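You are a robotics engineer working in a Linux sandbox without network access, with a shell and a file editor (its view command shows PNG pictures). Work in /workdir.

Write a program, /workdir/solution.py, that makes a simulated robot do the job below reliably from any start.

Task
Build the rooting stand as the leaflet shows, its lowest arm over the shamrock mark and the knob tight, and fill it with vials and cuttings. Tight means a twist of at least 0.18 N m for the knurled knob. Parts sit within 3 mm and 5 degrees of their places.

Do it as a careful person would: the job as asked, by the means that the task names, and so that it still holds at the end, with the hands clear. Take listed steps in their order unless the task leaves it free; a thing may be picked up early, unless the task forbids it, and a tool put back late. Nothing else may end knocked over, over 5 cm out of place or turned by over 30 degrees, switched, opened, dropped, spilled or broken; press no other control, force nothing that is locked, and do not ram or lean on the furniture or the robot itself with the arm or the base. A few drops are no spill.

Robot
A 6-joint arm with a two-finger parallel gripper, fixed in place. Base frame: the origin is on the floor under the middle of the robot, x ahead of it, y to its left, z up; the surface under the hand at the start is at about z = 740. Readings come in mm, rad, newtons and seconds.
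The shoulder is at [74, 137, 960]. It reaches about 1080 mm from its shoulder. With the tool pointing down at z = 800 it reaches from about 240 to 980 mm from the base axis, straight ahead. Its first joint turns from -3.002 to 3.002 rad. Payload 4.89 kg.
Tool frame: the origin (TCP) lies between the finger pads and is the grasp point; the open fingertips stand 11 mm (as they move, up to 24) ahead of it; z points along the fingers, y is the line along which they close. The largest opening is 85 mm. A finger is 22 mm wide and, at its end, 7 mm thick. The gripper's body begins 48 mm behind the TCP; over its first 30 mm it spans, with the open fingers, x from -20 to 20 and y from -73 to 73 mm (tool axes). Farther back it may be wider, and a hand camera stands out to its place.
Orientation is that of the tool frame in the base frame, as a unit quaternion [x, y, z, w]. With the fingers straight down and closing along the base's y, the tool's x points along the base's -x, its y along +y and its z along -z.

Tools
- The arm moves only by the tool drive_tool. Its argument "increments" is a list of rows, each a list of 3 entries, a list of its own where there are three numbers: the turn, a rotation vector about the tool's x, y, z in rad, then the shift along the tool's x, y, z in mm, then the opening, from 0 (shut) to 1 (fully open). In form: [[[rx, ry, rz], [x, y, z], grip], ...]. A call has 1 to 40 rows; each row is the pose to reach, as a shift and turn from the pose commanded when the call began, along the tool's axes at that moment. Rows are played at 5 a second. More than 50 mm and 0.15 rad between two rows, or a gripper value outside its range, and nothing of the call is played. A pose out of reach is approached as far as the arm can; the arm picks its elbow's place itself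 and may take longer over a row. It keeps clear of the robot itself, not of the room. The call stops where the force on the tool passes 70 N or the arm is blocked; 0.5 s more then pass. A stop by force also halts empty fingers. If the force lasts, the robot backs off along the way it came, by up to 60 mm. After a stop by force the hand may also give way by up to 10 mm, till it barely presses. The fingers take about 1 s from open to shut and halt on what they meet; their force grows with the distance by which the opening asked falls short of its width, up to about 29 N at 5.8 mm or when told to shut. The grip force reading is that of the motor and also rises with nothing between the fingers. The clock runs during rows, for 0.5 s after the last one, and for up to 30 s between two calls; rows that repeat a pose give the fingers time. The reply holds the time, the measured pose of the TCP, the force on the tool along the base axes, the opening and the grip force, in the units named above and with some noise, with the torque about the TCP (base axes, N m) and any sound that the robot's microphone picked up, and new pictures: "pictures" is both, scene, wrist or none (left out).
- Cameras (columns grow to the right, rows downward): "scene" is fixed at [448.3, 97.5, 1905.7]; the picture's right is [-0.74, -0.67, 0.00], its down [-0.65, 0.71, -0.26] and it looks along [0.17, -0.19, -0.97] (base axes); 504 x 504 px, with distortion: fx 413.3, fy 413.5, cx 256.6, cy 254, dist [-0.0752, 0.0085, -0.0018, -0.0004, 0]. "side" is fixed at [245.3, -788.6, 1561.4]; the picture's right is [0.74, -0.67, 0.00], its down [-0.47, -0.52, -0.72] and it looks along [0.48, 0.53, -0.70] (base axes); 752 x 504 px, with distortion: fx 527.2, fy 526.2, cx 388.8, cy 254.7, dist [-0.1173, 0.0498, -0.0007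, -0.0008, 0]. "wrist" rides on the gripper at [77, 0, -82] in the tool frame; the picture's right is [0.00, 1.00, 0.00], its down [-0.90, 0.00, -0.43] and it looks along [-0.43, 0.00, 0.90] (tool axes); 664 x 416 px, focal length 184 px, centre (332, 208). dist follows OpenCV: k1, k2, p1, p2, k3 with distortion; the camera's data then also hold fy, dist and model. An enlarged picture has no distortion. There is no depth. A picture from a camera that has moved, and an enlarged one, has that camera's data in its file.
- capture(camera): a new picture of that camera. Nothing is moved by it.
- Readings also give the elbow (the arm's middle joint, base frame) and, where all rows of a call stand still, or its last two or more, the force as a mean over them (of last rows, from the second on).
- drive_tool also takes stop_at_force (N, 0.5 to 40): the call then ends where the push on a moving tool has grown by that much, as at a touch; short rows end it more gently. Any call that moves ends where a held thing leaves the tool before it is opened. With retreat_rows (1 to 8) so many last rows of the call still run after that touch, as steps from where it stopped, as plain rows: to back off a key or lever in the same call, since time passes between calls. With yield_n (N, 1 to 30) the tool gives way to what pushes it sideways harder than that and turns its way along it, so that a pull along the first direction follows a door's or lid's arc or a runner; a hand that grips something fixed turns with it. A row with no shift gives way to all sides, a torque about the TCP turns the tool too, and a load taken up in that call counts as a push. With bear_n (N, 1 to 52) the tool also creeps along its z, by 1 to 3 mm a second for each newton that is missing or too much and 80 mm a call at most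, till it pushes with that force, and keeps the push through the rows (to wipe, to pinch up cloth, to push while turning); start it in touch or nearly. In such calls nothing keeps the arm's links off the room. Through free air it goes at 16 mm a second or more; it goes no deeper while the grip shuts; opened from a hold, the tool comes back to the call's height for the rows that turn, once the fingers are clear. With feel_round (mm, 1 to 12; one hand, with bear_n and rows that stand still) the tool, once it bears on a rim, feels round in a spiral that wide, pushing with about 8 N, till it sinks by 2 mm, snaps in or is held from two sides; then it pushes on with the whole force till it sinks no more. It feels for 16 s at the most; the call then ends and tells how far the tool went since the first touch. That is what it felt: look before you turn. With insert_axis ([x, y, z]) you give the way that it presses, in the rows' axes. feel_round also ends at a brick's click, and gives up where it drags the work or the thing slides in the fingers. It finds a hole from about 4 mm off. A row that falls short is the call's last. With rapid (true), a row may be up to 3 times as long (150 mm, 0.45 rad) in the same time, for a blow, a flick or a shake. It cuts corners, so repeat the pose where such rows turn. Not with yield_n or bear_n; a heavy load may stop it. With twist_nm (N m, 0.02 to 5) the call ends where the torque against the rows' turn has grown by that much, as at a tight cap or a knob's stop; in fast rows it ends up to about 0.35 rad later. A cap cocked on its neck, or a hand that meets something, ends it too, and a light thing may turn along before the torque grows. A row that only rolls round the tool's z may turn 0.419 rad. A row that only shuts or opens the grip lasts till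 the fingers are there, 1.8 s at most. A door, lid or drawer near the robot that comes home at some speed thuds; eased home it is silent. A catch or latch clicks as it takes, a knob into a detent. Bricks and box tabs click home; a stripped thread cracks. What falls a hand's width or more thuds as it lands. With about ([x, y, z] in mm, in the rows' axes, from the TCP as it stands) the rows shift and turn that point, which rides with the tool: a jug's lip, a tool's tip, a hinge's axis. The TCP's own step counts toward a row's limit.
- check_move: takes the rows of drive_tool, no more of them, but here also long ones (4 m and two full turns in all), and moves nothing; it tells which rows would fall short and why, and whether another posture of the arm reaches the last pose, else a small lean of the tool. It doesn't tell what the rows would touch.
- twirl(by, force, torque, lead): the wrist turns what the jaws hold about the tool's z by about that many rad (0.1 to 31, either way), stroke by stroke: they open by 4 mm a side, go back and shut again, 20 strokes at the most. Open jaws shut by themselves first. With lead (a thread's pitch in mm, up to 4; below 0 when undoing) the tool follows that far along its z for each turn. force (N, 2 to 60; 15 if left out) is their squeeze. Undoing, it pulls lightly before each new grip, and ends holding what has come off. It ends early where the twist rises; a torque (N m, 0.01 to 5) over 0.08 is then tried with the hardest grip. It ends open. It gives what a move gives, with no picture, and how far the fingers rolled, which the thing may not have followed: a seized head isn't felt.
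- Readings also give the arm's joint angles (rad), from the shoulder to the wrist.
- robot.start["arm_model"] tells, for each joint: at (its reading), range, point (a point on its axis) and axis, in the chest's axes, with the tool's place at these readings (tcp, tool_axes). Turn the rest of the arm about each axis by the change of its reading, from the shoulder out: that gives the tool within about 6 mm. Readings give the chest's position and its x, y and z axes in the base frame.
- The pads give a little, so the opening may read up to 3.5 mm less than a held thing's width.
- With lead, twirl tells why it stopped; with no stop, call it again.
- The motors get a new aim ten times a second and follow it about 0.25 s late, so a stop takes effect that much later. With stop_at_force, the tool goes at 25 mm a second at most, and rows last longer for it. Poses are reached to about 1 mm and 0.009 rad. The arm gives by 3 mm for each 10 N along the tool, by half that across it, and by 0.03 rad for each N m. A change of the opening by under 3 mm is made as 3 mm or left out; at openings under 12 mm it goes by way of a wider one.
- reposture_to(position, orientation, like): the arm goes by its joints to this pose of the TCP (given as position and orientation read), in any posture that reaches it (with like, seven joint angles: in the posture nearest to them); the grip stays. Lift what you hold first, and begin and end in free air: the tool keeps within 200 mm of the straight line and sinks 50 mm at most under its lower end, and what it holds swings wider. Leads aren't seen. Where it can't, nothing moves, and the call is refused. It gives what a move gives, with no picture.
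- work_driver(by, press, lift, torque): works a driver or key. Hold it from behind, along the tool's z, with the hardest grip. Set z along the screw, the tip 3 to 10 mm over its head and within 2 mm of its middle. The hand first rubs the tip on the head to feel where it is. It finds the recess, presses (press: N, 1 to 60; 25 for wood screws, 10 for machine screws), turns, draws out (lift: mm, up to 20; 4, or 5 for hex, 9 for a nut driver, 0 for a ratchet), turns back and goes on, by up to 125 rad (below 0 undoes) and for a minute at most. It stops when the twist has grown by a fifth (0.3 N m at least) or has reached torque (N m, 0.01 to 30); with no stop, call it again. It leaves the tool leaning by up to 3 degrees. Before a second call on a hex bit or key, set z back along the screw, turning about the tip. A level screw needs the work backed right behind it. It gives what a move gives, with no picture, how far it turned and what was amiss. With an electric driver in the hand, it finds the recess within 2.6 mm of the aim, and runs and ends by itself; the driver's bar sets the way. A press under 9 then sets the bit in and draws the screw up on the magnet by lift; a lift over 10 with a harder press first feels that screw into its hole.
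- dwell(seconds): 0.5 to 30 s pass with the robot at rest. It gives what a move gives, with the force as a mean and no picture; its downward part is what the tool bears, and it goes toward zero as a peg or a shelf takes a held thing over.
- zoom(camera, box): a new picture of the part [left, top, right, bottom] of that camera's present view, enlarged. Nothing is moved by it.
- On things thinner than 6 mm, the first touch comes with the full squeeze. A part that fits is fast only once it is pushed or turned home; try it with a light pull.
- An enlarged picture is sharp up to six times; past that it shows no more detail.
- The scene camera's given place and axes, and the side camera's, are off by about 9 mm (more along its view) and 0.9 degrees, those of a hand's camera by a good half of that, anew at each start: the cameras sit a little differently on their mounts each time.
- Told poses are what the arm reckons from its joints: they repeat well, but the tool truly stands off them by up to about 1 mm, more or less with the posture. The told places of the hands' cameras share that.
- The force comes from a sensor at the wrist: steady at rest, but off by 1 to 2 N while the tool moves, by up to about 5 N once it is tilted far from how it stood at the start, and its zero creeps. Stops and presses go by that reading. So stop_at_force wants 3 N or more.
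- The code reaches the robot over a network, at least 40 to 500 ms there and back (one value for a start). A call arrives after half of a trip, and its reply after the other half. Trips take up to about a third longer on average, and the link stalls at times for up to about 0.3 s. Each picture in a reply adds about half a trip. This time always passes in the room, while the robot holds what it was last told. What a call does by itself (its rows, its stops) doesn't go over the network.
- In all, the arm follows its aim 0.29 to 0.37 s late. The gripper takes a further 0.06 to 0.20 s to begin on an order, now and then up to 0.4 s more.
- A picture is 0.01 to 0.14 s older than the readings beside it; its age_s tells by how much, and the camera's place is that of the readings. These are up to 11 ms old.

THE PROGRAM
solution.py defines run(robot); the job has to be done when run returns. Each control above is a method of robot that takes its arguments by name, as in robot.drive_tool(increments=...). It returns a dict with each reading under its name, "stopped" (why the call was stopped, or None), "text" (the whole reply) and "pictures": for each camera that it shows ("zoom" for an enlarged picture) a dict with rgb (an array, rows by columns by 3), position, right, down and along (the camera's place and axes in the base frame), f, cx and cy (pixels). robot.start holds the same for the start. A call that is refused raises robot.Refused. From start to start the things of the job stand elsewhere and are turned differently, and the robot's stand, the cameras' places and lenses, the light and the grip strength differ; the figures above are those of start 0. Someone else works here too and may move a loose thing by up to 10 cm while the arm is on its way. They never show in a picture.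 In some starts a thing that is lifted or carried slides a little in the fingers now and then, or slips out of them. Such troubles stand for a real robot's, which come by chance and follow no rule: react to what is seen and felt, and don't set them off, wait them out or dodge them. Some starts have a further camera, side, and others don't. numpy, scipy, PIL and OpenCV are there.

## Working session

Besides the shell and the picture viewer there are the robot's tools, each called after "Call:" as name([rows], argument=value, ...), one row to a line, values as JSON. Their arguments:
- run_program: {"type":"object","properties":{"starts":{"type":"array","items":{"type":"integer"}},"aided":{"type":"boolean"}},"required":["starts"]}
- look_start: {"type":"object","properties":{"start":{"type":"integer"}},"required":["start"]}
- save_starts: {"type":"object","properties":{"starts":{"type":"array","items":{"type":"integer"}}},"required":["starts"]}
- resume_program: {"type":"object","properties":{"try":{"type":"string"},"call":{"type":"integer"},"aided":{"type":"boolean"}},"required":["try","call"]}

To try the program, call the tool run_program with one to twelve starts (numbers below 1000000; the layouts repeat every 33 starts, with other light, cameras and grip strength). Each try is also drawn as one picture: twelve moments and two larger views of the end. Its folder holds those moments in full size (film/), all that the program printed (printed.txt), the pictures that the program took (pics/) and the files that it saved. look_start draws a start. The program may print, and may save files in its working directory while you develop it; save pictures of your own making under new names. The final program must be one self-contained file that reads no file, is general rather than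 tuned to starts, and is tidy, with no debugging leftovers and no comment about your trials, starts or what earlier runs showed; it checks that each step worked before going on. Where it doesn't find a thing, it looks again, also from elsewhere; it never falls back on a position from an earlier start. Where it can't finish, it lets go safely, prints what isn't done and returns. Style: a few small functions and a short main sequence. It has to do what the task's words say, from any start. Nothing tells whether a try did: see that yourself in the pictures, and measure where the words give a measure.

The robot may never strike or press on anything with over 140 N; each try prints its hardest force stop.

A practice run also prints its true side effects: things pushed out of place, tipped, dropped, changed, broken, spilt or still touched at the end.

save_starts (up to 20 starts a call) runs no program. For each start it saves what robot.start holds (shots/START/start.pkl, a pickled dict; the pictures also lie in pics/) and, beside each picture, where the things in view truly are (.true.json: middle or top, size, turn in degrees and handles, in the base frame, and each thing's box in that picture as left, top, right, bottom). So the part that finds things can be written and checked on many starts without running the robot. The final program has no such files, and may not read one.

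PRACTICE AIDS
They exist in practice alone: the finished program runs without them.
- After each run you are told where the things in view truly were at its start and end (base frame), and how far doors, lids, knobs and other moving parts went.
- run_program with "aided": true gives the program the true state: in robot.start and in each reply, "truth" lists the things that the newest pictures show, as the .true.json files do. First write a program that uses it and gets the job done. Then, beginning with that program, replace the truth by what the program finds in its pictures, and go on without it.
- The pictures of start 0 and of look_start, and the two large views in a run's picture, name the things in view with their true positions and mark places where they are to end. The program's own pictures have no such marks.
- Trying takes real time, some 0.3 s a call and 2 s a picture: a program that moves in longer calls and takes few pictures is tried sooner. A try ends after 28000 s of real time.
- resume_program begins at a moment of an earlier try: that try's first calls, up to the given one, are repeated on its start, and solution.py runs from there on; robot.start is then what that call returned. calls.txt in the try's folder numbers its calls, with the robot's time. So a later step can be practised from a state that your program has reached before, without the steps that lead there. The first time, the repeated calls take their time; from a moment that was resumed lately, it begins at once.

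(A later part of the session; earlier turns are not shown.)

View /workdir/pics/a.png

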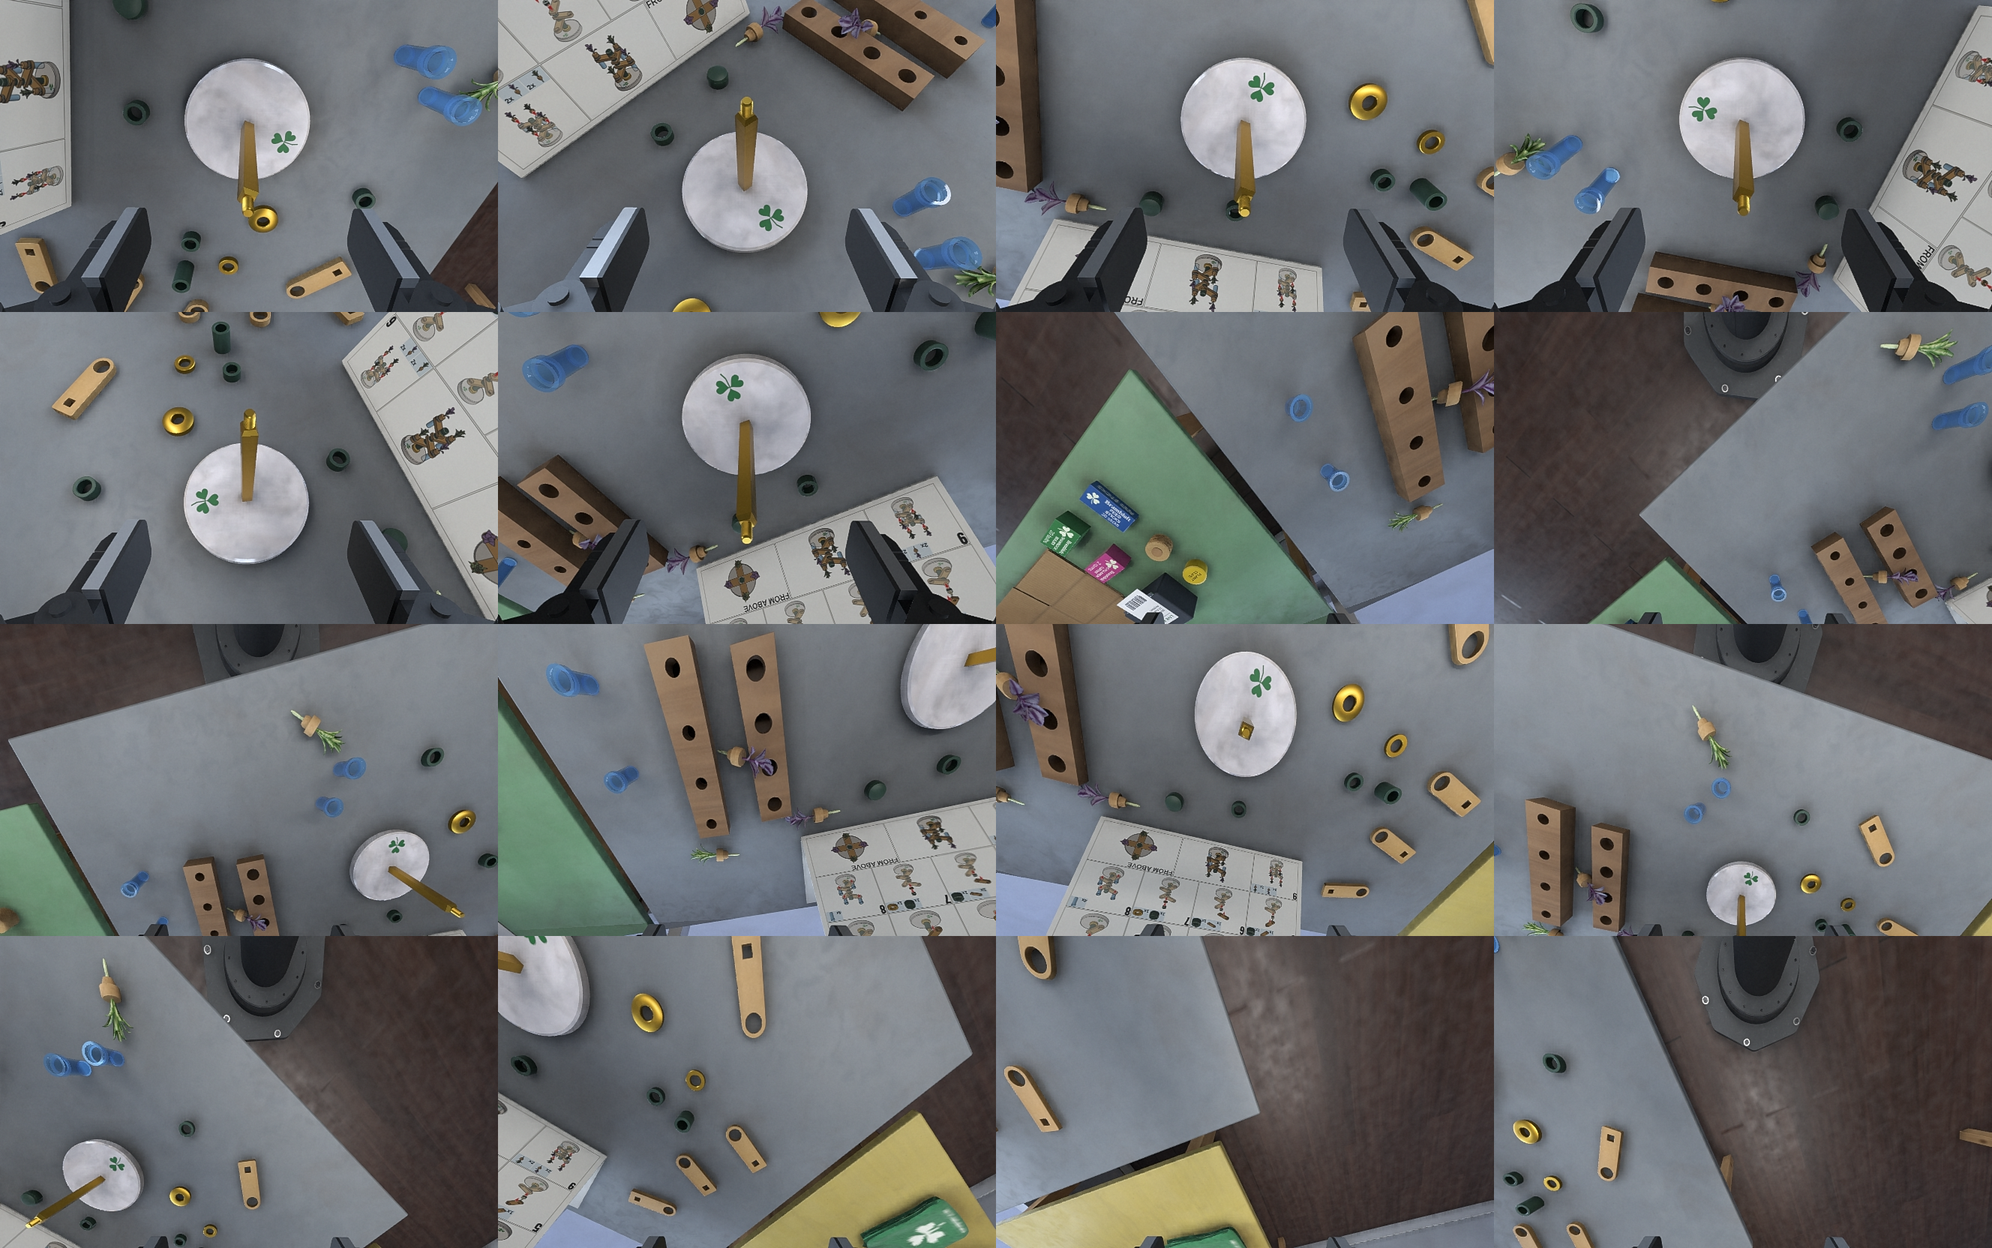

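```bash
cd /workdir; cat > dev/t_col.py <<'EOF'
exec(open('dev/p1_geom.py').read())
import pickle,glob
from PIL import Image
tiles=[]
for s in (1,3,4,12,14,15,16,19):
    d=pickle.load(open(f'runs/008_start{s}/views.pkl','rb'))
    px=np.concatenate([cv2.GaussianBlur(v['pic']['rgb'].astype(np.float32),(0,0),1.0)[:270].reshape(-1,3) for v in d['views'] if v['name']=='cal'])+4
    L=np.log(px); ab=np.c_[L[:,0]-L[:,1],L[:,2]-L[:,1]]; w=np.median(ab,0); ab-=w
    print(s,w.round(3),np.median(px,0),[np.median(v['pic']['rgb'].reshape(-1,3),0).tolist() for v in d['views'][1:4]])
    ij=np.clip(((ab+[1.0,1.7])*190).astype(int),0,[379,479]); k=ij[:,1]*380+ij[:,0]
    n=np.bincount(k,minlength=380*480); col=np.stack([np.bincount(k,px[:,c],380*480) for c in range(3)],1)/np.maximum(n,1)[:,None]
    col[n<2]=255; im=np.clip(col,0,255).reshape(480,380,3).astype(np.uint8).copy()
    for t in np.arange(-1.6,1,.2):
        x=int((t+1)*190);y=int((t+1.7)*190); c=(255,0,0) if abs(t)<.01 else (200,200,200)
        im[::3,min(max(x,0),379)]=c; im[min(y,479),::3]=c
    tiles.append(im)
Image.fromarray(np.vstack([np.hstack(tiles[:4]),np.hstack(tiles[4:])])).save('pics/a.png')
M=np.zeros((416*2,664*4,3),np.uint8)
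for k,s in enumerate((1,3,4,12,14,15,16,19)):
    d=pickle.load(open(f'runs/008_start{s}/views.pkl','rb')); M[k//4*416:k//4*416+416,k%4*664:k%4*664+664]=d['views'][10]['pic']['rgb']
Image.fromarray(M).resize((1992,624),Image.LANCZOS).save('pics/b.png')
EOF
python3 dev/t_col.py
```

```text
1 [-0.005 -0.042] [124.58644 124.46388 119.04938] [[115.0, 116.0, 111.0], [112.0, 112.0, 107.0], [133.0, 132.0, 126.0]]
3 [-0.004 -0.033] [136.63004 133.65591 129.39676] [[141.0, 140.0, 136.0], [125.0, 118.0, 113.0], [126.0, 121.0, 111.0]]
4 [-0.035  0.042] [117.477905 120.666855 126.47415 ] [[110.0, 115.0, 121.0], [104.0, 108.0, 113.0], [112.0, 114.0, 118.0]]
12 [-0.009 -0.003] [131.82422 129.98555 129.56258] [[125.0, 126.0, 127.0], [105.0, 105.0, 103.0], [125.0, 123.0, 121.0]]
14 [ 0.025 -0.029] [101.18673  98.36835  96.1624 ] [[99.0, 98.0, 95.0], [91.0, 87.0, 85.0], [93.0, 91.0, 89.0]]
15 [ 0.018 -0.031] [118.14497 114.23578 109.41238] [[110.0, 108.0, 103.0], [111.0, 106.0, 100.0], [104.0, 100.0, 93.0]]
16 [-0.043  0.022] [130.0662  132.94928 135.36853] [[121.0, 126.0, 130.0], [114.0, 115.0, 116.0], [118.0, 120.0, 120.0]]
19 [-0.02  -0.032] [101.44325 102.03969  98.8235 ] [[100.0, 102.0, 99.0], [93.0, 91.0, 87.0], [83.0, 83.0, 80.0]]
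```

View /workdir/pics/a.png

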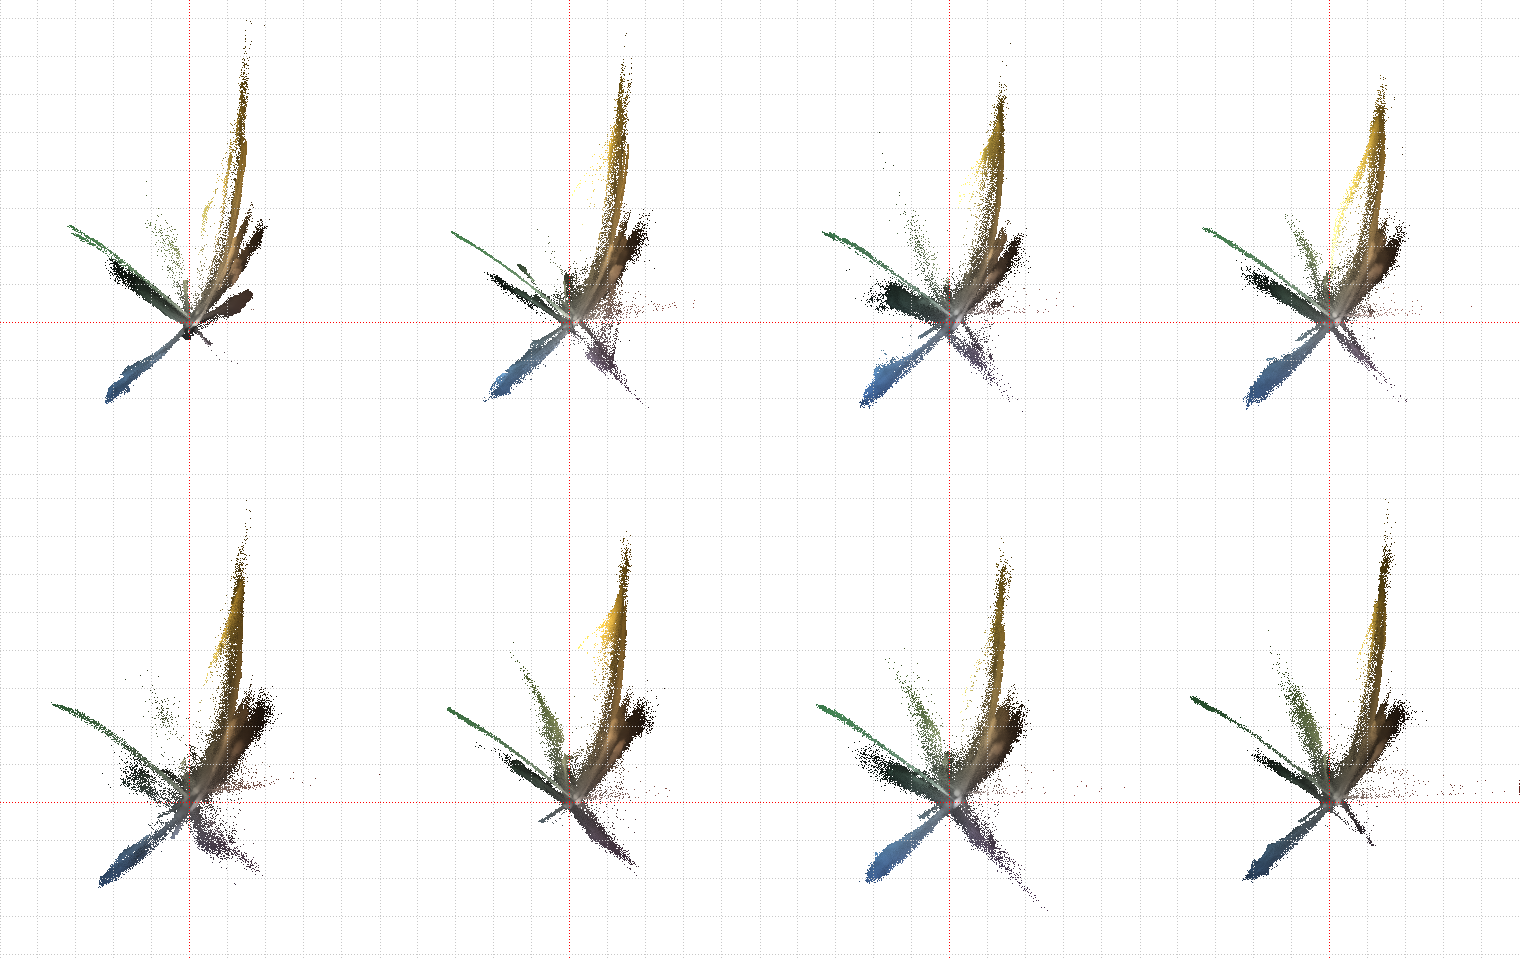

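View /workdir/pics/b.png

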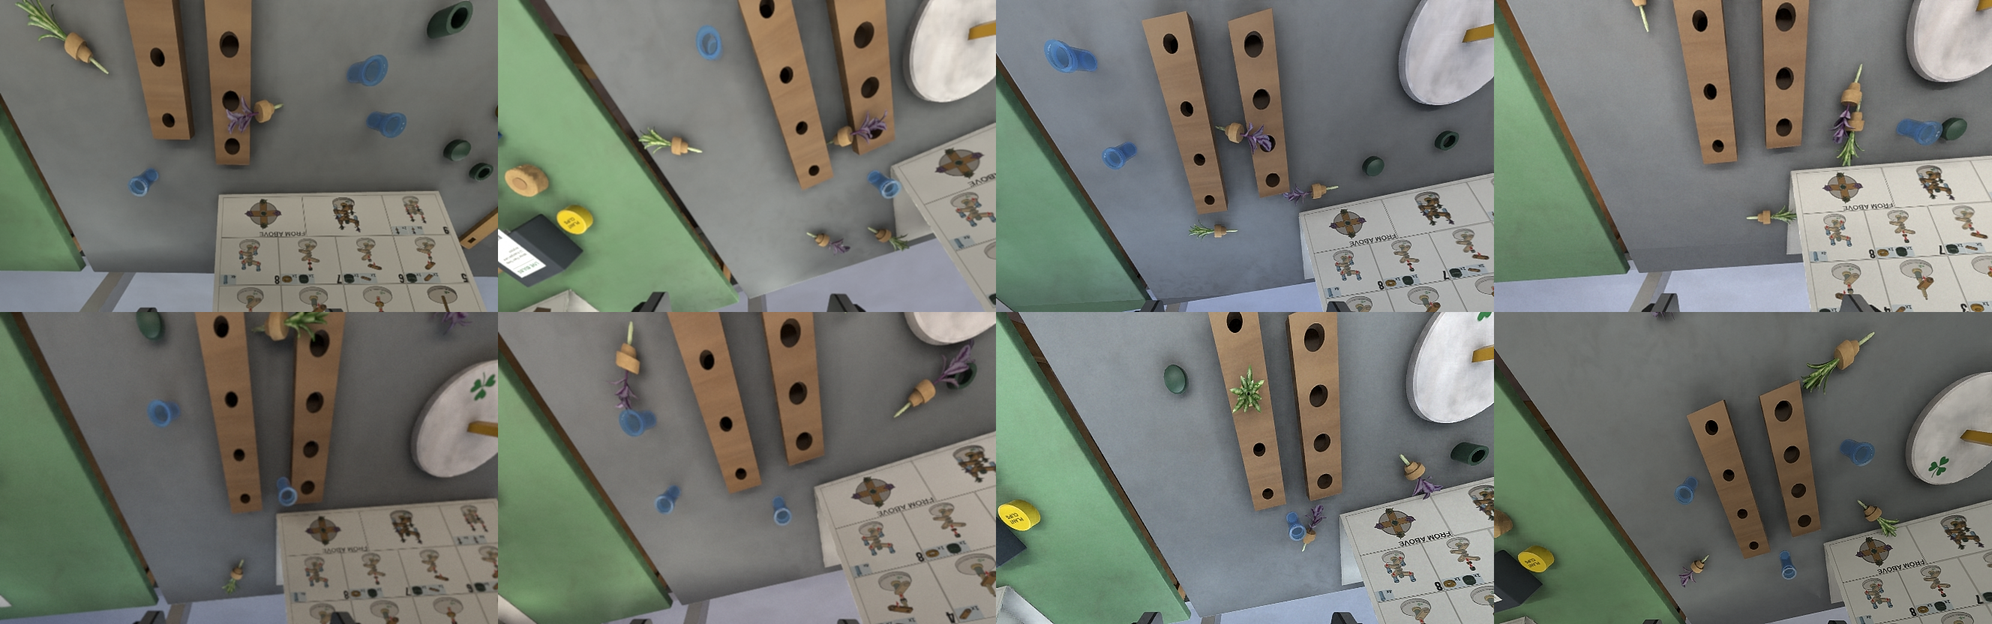

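```bash
cd /workdir && ls -la . dev runs && cat dev/p1_geom.py && cat solution.py
```

```text
.:
total 36
drwxr-xr-x  7 agent agent 4096 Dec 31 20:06 .
drwxr-xr-x 22 root  root  4096 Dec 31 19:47 ..
drwxr-xr-x  2 agent agent 4096 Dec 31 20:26 dev
drwxr-xr-x  2 agent agent 4096 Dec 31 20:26 pics
drwxr-xr-x 16 agent agent 4096 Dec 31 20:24 runs
drwxr-xr-x 22 agent agent 4096 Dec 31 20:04 shots
-rw-r--r--  1 agent agent 6411 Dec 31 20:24 solution.py
drwxr-xr-x  3 agent agent 4096 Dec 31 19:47 start0

dev:
total 40
drwxr-xr-x 2 agent agent 4096 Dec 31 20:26 .
drwxr-xr-x 7 agent agent 4096 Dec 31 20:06 ..
-rw-r--r-- 1 agent agent 1077 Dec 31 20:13 kin0.py
-rw-r--r-- 1 agent agent 2613 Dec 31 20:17 lib0.py
-rw-r--r-- 1 agent agent  627 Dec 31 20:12 mont.py
-rw-r--r-- 1 agent agent 4135 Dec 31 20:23 p1_geom.py
-rw-r--r-- 1 agent agent 1414 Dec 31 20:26 t_col.py
-rw-r--r-- 1 agent agent  913 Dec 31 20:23 t_kin.py
-rw-r--r-- 1 agent agent  611 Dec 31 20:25 t_show.py

runs:
total 64
drwxr-xr-x 16 agent agent 4096 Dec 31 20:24 .
drwxr-xr-x  7 agent agent 4096 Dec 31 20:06 ..
drwxr-xr-x  4 agent agent 4096 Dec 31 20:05 002_start0
drwxr-xr-x  4 agent agent 4096 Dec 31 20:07 003_start0
drwxr-xr-x  4 agent agent 4096 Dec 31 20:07 004_start0
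drwxr-xr-x  4 agent agent 4096 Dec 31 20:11 005_start0
drwxr-xr-x  4 agent agent 4096 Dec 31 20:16 006_start0
drwxr-xr-x  4 agent agent 4096 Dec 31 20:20 007_start0
drwxr-xr-x  4 agent agent 4096 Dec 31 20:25 008_start1
drwxr-xr-x  4 agent agent 4096 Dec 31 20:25 008_start12
drwxr-xr-x  4 agent agent 4096 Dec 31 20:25 008_start14
drwxr-xr-x  4 agent agent 4096 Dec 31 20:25 008_start15
drwxr-xr-x  4 agent agent 4096 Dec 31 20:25 008_start16
drwxr-xr-x  4 agent agent 4096 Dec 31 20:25 008_start19
drwxr-xr-x  4 agent agent 4096 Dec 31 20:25 008_start3
drwxr-xr-x  4 agent agent 4096 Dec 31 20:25 008_start4
import cv2
import numpy as np
from scipy import ndimage
from scipy.spatial import cKDTree
from scipy.spatial.transform import Rotation

# Lengths are in mm, poses are 4 x 4 matrices in the base frame.
UP = np.array([0.0, 0.0, 1.0])


# ---------------------------------------------------------------- geometry

def turn(axis, degrees):
    """Rotation about the x, y or z axis as a pose; degrees may be an array."""
    angle = np.radians(degrees)
    i, j = {"x": (1, 2), "y": (2, 0), "z": (0, 1)}[axis]
    pose = np.zeros(np.shape(angle) + (4, 4)) + np.eye(4)
    pose[..., i, i] = pose[..., j, j] = np.cos(angle)
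    pose[..., j, i], pose[..., i, j] = np.sin(angle), -np.sin(angle)
    return pose


def shift(x=0.0, y=0.0, z=0.0):
    offset = np.stack(np.broadcast_arrays(x, y, z), -1)
    pose = np.zeros(offset.shape[:-1] + (4, 4)) + np.eye(4)
    pose[..., :3, 3] = offset
    return pose


def screw(vector):
    """Pose from a shift and a rotation vector."""
    pose = shift(*vector[:3])
    pose[:3, :3] = Rotation.from_rotvec(vector[3:]).as_matrix()
    return pose


def unscrew(pose):
    return np.r_[pose[:3, 3], Rotation.from_matrix(pose[:3, :3]).as_rotvec()]


def apply(pose, points):
    return points @ np.swapaxes(pose[..., :3, :3], -1, -2) + pose[..., None, :3, 3]


def pointing(heading, tilt):
    """Tool pointing down, then tilted towards its heading; a positive tilt has the camera on top."""
    return turn("z", heading) @ turn("x", 180) @ turn("y", tilt)


def grid(*axes):
    return [a.ravel() for a in np.meshgrid(*axes, indexing="ij")]


def bearing(vector):
    return np.degrees(np.arctan2(vector[1], vector[0]))


inv, norm = np.linalg.inv, np.linalg.norm


# ---------------------------------------------------------------- the arm

class Kinematics:
    """Closed-form model of the arm in its elbow-up, wrist-down posture."""
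    UPPER, FORE, SIDE, WRIST, TOOL = 425.0, 392.0, 134.0, 100.0, 242.0
    MOUNT = turn("x", -90) @ turn("z", 180)

    def __init__(self, start):
        model = start["arm_model"]
        self.shoulder = np.add(start["chest position"], model["point"][0])
        self.low, self.high = np.degrees(np.delete(model["range"], 2, 0)).T + [[4], [-4]]
        self.low[2], self.low[4], self.high[4] = 14, 14, 166

    def joints(self, tool):
        """Joint angles in degrees for tool poses; NaN where out of reach."""
        wrist = tool[..., :3, 3] - self.TOOL * tool[..., :3, 2] - self.shoulder
        with np.errstate(invalid="ignore"):
            radial = np.sqrt(wrist[..., 0] ** 2 + wrist[..., 1] ** 2 - self.SIDE ** 2)
            pan = np.degrees(np.arctan2(wrist[..., 1], wrist[..., 0]) - np.arctan2(self.SIDE, radial))
            local = turn("z", -pan) @ tool
            pitch = np.arctan2(-local[..., 0, 2], -local[..., 2, 2])
            swing = np.degrees(np.arccos(local[..., 1, 2]))
            out, up = radial - self.WRIST * np.cos(pitch), wrist[..., 2] + self.WRIST * np.sin(pitch)
            elbow = np.arccos((out ** 2 + up ** 2 - self.UPPER ** 2 - self.FORE ** 2) / (2 * self.UPPER * self.FORE))
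            lift = np.arctan2(out, up) - np.arctan2(self.FORE * np.sin(elbow), self.UPPER + self.FORE * np.cos(elbow))
            lift, elbow, pitch = np.degrees([lift, elbow, pitch])
            rest = turn("x", swing) @ turn("y", -pitch) @ local @ self.MOUNT.T
            roll = np.degrees(np.arctan2(rest[..., 0, 2], rest[..., 0, 0]))
            q = np.stack([pan, lift, elbow, lift + elbow - pitch, swing, roll], -1)
            valid = ((q > self.low) & (q < self.high)).all(-1, keepdims=True)
        return np.where(valid, q, np.nan)

    def frames(self, q):
        """Poses of the forearm's end, the wrist link and the tool."""
        fore = (shift(*self.shoulder) @ turn("z", q[..., 0]) @ turn("y", q[..., 1]) @ shift(z=self.UPPER)
                @ turn("y", q[..., 2]) @ shift(z=self.FORE))
        link = fore @ shift(y=self.SIDE) @ turn("y", -q[..., 3])
        tool = (link @ shift(x=self.WRIST) @ turn("x", -q[..., 4]) @ turn("y", q[..., 5])
                @ shift(y=self.TOOL) @ self.MOUNT)
        return fore, link, tool
import cv2
import numpy as np
from scipy import ndimage
from scipy.spatial import cKDTree
from scipy.spatial.transform import Rotation

# Lengths are in mm, poses are 4 x 4 matrices in the base frame.
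UP = np.array([0.0, 0.0, 1.0])


# ---------------------------------------------------------------- geometry

def turn(axis, degrees):
    """Rotation about the x, y or z axis as a pose; degrees may be an array."""
    angle = np.radians(degrees)
    i, j = {"x": (1, 2), "y": (2, 0), "z": (0, 1)}[axis]
    pose = np.zeros(np.shape(angle) + (4, 4)) + np.eye(4)
    pose[..., i, i] = pose[..., j, j] = np.cos(angle)
    pose[..., j, i], pose[..., i, j] = np.sin(angle), -np.sin(angle)
    return pose


def shift(x=0.0, y=0.0, z=0.0):
    offset = np.stack(np.broadcast_arrays(x, y, z), -1)
    pose = np.zeros(offset.shape[:-1] + (4, 4)) + np.eye(4)
    pose[..., :3, 3] = offset
    return pose


def screw(vector):
    """Pose from a shift and a rotation vector."""
    pose = shift(*vector[:3])
    pose[:3, :3] = Rotation.from_rotvec(vector[3:]).as_matrix()
    return pose


def unscrew(pose):
    return np.r_[pose[:3, 3], Rotation.from_matrix(pose[:3, :3]).as_rotvec()]


def apply(pose, points):
    return points @ np.swapaxes(pose[..., :3, :3], -1, -2) + pose[..., None, :3, 3]


def pointing(heading, tilt):
    """Tool pointing down, then tilted towards its heading; a positive tilt has the camera on top."""
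    return turn("z", heading) @ turn("x", 180) @ turn("y", tilt)


def grid(*axes):
    return [a.ravel() for a in np.meshgrid(*axes, indexing="ij")]


def bearing(vector):
    return np.degrees(np.arctan2(vector[1], vector[0]))


inv, norm = np.linalg.inv, np.linalg.norm


# ---------------------------------------------------------------- the arm

class Kinematics:
    """Closed-form model of the arm in its elbow-up, wrist-down posture."""
    UPPER, FORE, SIDE, WRIST, TOOL = 425.0, 392.0, 134.0, 100.0, 242.0
    MOUNT = turn("x", -90) @ turn("z", 180)

    def __init__(self, start):
        model = start["arm_model"]
        self.shoulder = np.add(start["chest position"], model["point"][0])
        self.low, self.high = np.degrees(np.delete(model["range"], 2, 0)).T + [[4], [-4]]
        self.low[2], self.low[4], self.high[4] = 14, 14, 166

    def joints(self, tool):
        """Joint angles in degrees for tool poses; NaN where out of reach."""
        wrist = tool[..., :3, 3] - self.TOOL * tool[..., :3, 2] - self.shoulder
        with np.errstate(invalid="ignore"):
            radial = np.sqrt(wrist[..., 0] ** 2 + wrist[..., 1] ** 2 - self.SIDE ** 2)
            pan = np.degrees(np.arctan2(wrist[..., 1], wrist[..., 0]) - np.arctan2(self.SIDE, radial))
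            local = turn("z", -pan) @ tool
            pitch = np.arctan2(-local[..., 0, 2], -local[..., 2, 2])
            swing = np.degrees(np.arccos(local[..., 1, 2]))
            out, up = radial - self.WRIST * np.cos(pitch), wrist[..., 2] + self.WRIST * np.sin(pitch)
            elbow = np.arccos((out ** 2 + up ** 2 - self.UPPER ** 2 - self.FORE ** 2) / (2 * self.UPPER * self.FORE))
            lift = np.arctan2(out, up) - np.arctan2(self.FORE * np.sin(elbow), self.UPPER + self.FORE * np.cos(elbow))
            lift, elbow, pitch = np.degrees([lift, elbow, pitch])
            rest = turn("x", swing) @ turn("y", -pitch) @ local @ self.MOUNT.T
            roll = np.degrees(np.arctan2(rest[..., 0, 2], rest[..., 0, 0]))
            q = np.stack([pan, lift, elbow, lift + elbow - pitch, swing, roll], -1)
            valid = ((q > self.low) & (q < self.high)).all(-1, keepdims=True)
        return np.where(valid, q, np.nan)

    def frames(self, q):
        """Poses of the forearm's end, the wrist link and the tool."""
        fore = (shift(*self.shoulder) @ turn("z", q[..., 0]) @ turn("y", q[..., 1]) @ shift(z=self.UPPER)
                @ turn("y", q[..., 2]) @ shift(z=self.FORE))
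        link = fore @ shift(y=self.SIDE) @ turn("y", -q[..., 3])
        tool = (link @ shift(x=self.WRIST) @ turn("x", -q[..., 4]) @ turn("y", q[..., 5])
                @ shift(y=self.TOOL) @ self.MOUNT)
        return fore, link, tool
import pickle
def reading(r):
    T=shift(*r['position']); T[:3,:3]=Rotation.from_quat(r['orientation']).as_matrix(); return T
class H:
    def __init__(s,robot):
        s.r=robot; s.k=Kinematics(robot.start); s.aim=reading(robot.start); s.views=[]; s.last=robot.start
    def go(s,T):
        q0,q1=s.k.joints(s.aim),s.k.joints(T)
        if np.isnan(q1).any(): print('unreachable'); return False
        for n in range(1,200):
            P=s.k.frames(np.linspace(q0,q1,n+1))[2]
            d=np.array([unscrew(inv(a)@b) for a,b in zip(P,P[1:])])
            if norm(d[:,:3],axis=1).max()<48 and norm(d[:,3:],axis=1).max()<.145: break
        P=list(P[1:])+[T]
        while P:
            c,P=P[:40],P[40:]
            rows=[[u[3:].tolist(),u[:3].tolist(),1] for u in (unscrew(inv(s.aim)@p) for p in c)]
            s.last=s.r.drive_tool(increments=rows); s.aim=c[-1]
        return True
    def shot(s,name,box):
        r=s.r.zoom(camera='wrist',box=[float(b) for b in box]) if box is not None else s.r.capture(camera='wrist')
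        p=list(r['pictures'].values())[0]
        s.views.append(dict(name=name,pic=p,tool=reading(s.last),truth=r.get('truth'),keys=list(r),clock=s.last['clock']))
        return r
LENS=shift(77,0,-81.6)@turn('y',-25.5)@turn('z',90)
def run(robot):
    h=H(robot); base=h.k.shoulder
    az=bearing(h.aim[:3,3]-base)
    h.go(shift(*base[:2])@turn('z',az)@shift(480,0,1200)@pointing(180,0)); r=h.shot('over',None)
    f=[t for t in robot.start['truth'] if t['name']=='marble foot'][0]['centre']
    az=bearing(f-base)
    for hd,t in [(270,0),(300,50),(180,0),(90,0),(60,50),(135,-10)]:
        C=shift(f[0],f[1],850)@pointing(az+hd,t)@LENS; C[:3,3]=[f[0],f[1],850]; C=C@shift(z=-260)
        if h.go(C@inv(LENS)):
            r=h.shot('cal',[332-160,208-100,332+160,208+100])
            ff=[t for t in r.get('truth') or [] if t['name']=='marble foot']
            if ff: f=ff[0]['centre']
    for k,d in enumerate((-54,-27,0,27,54)):
        for r,t in [(480,0),(720,-12)][::1 if k%2 else -1]:
            if h.go(shift(*base[:2])@turn('z',az+d)@shift(r,0,1110)@pointing(180,t)): h.shot('survey',[332-200,0,332+200,250])
    pickle.dump(dict(views=h.views,start={k:v for k,v in robot.start.items() if k!='pictures'}),open('views.pkl','wb'))
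```

View /workdir/start0/pics/000_side.png

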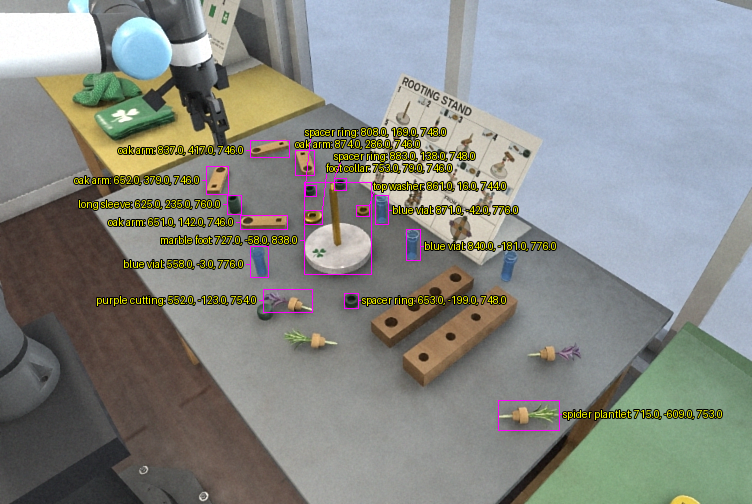

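```bash
cd /workdir && cat dev/mont.py dev/t_show.py dev/lib0.py; ls runs/005_start0 runs/007_start0 runs/008_start1; ls runs/008_start1/pics | head -50; ls pics
```

```text
import sys
from PIL import Image, ImageDraw
def mont(files,out,cols=2,scale=1.0):
    ims=[Image.open(f).convert('RGB') for f in files]
    w=int(max(i.width for i in ims)*scale);h=int(max(i.height for i in ims)*scale)
    M=Image.new('RGB',(w*cols,h*((len(ims)+cols-1)//cols)))
    for k,(i,f) in enumerate(zip(ims,files)):
        i=i.resize((int(i.width*scale),int(i.height*scale)),Image.LANCZOS)
        ImageDraw.Draw(i).text((3,3),f.split('/')[-1][:-4],fill='red')
        M.paste(i,((k%cols)*w,(k//cols)*h))
    M.save(out)
if __name__=='__main__':
    mont(sys.argv[4:],sys.argv[1],int(sys.argv[2]),float(sys.argv[3]))
exec(open('dev/p1_geom.py').read())
import pickle
from PIL import Image
d=pickle.load(open('runs/008_start4/views.pkl','rb'))
for v in d['views']:
    p=v['pic']; C=np.eye(4); C[:3]=np.c_[p['right'],p['down'],p['along'],p['position']]
    print(v['name'],unscrew(inv(v['tool'])@C).round(3).tolist(), p['f'],p['cx'],p['cy'],p['rgb'].shape)
print(d['views'][3]['keys'])
ims=[v['pic']['rgb'] for v in d['views']][1:]
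M=np.zeros((416*4,664*4,3),np.uint8)
for k,i in enumerate(ims): M[k//4*416:k//4*416+i.shape[0],k%4*664:k%4*664+i.shape[1]]=i
Image.fromarray(M).resize((1992,1248),Image.LANCZOS).save('pics/a.png')
import numpy as np, pickle, cv2
from PIL import Image
from scipy.spatial.transform import Rotation as Rot
def down(yaw):
    c,s=np.cos(yaw),np.sin(yaw)
    return np.array([[c,s,0],[s,-c,0],[0,0,-1.]])
class Arm:
    def __init__(s,robot):
        s.r=robot; s.last=robot.start
        s.p=np.array(robot.start['position'],float); s.R=Rot.from_quat(robot.start['orientation']).as_matrix(); s.g=min(1,robot.start['width']/85)
    def rows(s,p,R,g,step=45,ang=0.14):
        d=s.R.T@(np.array(p)-s.p); w=Rot.from_matrix(s.R.T@R).as_rotvec()
        n=int(max(1,np.ceil(np.linalg.norm(d)/step),np.ceil(np.linalg.norm(w)/ang)))
        return [[(w*k/n).tolist(),(d*k/n).tolist(),g] for k in range(1,n+1)]
    def go(s,p=None,R=None,g=None,step=45,hold=1,**kw):
        p=s.p if p is None else np.array(p,float); R=s.R if R is None else R; g=s.g if g is None else g
        rows=s.rows(p,R,g,step); rows+= [rows[-1]]*hold
        r=s.r.drive_tool(increments=rows,**kw); s.last=r
        s.p,s.R,s.g=p,R,g
        if r['stopped']:
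            s.p=np.array(r['position'],float); s.R=Rot.from_quat(r['orientation']).as_matrix()
        print('go',np.round(p,1),'->',r['position'],r['orientation'],'F',r['force'],'w',r['width'],r['finger_force'],r['stopped'],'t',r['clock'])
        return r
    def zoom(s,name,box,cam='wrist'):
        r=s.r.zoom(camera=cam,box=[int(b) for b in box]); p=r['pictures']['zoom']
        Image.fromarray(p['rgb']).save(name+'.png'); pickle.dump(p,open(name+'.pkl','wb')); return p
    def cap(s,name,cam='wrist'):
        r=s.r.capture(camera=cam); p=r['pictures'][cam]
        Image.fromarray(p['rgb']).save(name+'.png'); pickle.dump(p,open(name+'.pkl','wb')); return p
def proj(p,X):
    d=np.array(X,float)-p['position']
    return np.array([p['cx']+p['f']*(d@p['right'])/(d@p['along']),p['cy']+p['f']*(d@p['down'])/(d@p['along'])])
def tilt(yaw,t):
    return down(np.radians(yaw))@Rot.from_euler('y',t,degrees=True).as_matrix()
def tip(w): return 10.7+np.sqrt(57.15**2-(w/2-5.1)**2)-43.3
def truth(a,name,near=None):
    r=a.r.capture(camera='side')
    c=[t for t in r['truth'] if t['name']==name]
    if near is not None: c.sort(key=lambda t:np.linalg.norm(np.array(t['centre'][:2])-near))
    print('truth',c[0]); return c[0]
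def zoomat(a,name,cam,X,half):
    p=a.r.start['pictures'][cam]; u,v=proj(p,X); h=half*p['f']/np.linalg.norm(np.array(X)-p['position'])
    return a.zoom(name,[u-h,v-h,u+h,v+h],cam)
def hand(a,name): a.zoom(name,[332-83,250-52,332+83,250+52])
def F(a):
    r=a.r.dwell(seconds=.5); print('   F',r['mean force'],r['wrist_torque'],r['position'],r['width'])
runs/005_start0:
arm.pkl
arm.png
calls.txt
collar.pkl
collar.png
film
film.png
foot.pkl
foot.png
pics
post_side.pkl
post_side.png
post_side_full.pkl
post_side_full.png
post_top.pkl
post_top.png
printed.txt
purple.pkl
purple.png
racks.pkl
racks.png
sleeve.pkl
sleeve.png
solution.py
spacer.pkl
spacer.png
spider.pkl
spider.png
vial.pkl
vial.png
washer.pkl
washer.png

runs/007_start0:
arm0.pkl
arm0.png
arm1.pkl
arm1.png
calls.txt
film
film.png
foot collar0.pkl
foot collar0.png
foot collar1.pkl
foot collar1.png
foot collar2.pkl
foot collar2.png
foot collar3.pkl
foot collar3.png
foot collar4.pkl
foot collar4.png
foot collars1.pkl
foot collars1.png
foot collars2.pkl
foot collars2.png
long sleeve0.pkl
long sleeve0.png
long sleeve1.pkl
long sleeve1.png
long sleeve2.pkl
long sleeve2.png
long sleeve3.pkl
long sleeve3.png
long sleeve4.pkl
long sleeve4.png
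long sleeves1.pkl
long sleeves1.png
long sleeves2.pkl
long sleeves2.png
pics
printed.txt
solution.py

runs/008_start1:
calls.txt
film
film.png
pics
printed.txt
solution.py
views.pkl
000_scene.json
000_scene.png
000_side.json
000_side.png
000_wrist.json
000_wrist.png
002_wrist.json
002_wrist.png
005_zoom.json
005_zoom.png
007_zoom.json
007_zoom.png
010_zoom.json
010_zoom.png
012_zoom.json
012_zoom.png
015_zoom.json
015_zoom.png
017_zoom.json
017_zoom.png
020_zoom.json
020_zoom.png
022_zoom.json
022_zoom.png
024_zoom.json
024_zoom.png
027_zoom.json
027_zoom.png
030_zoom.json
030_zoom.png
032_zoom.json
032_zoom.png
034_zoom.json
034_zoom.png
037_zoom.json
037_zoom.png
040_zoom.json
040_zoom.png
042_zoom.json
042_zoom.png
a.png
b.png
leaf0.png
leaf1.png
leaf2.png
leaflets.png
m_scene_0.png
m_scene_12.png
m_side_0.png
m_side_12.png
m_side_18.png
m_side_6.png
m_wrist_0.png
m_wrist_18.png
m_wrist_9.png
```

```bash
cd /workdir && python3 dev/t_show.py >/dev/null && cd runs/005_start0 && python3 ../../dev/mont.py ../../pics/b.png 3 0.9 collar.png washer.png spacer.png sleeve.png arm.png vial.png purple.png spider.png post_side.png
```

```text
(no output)
```

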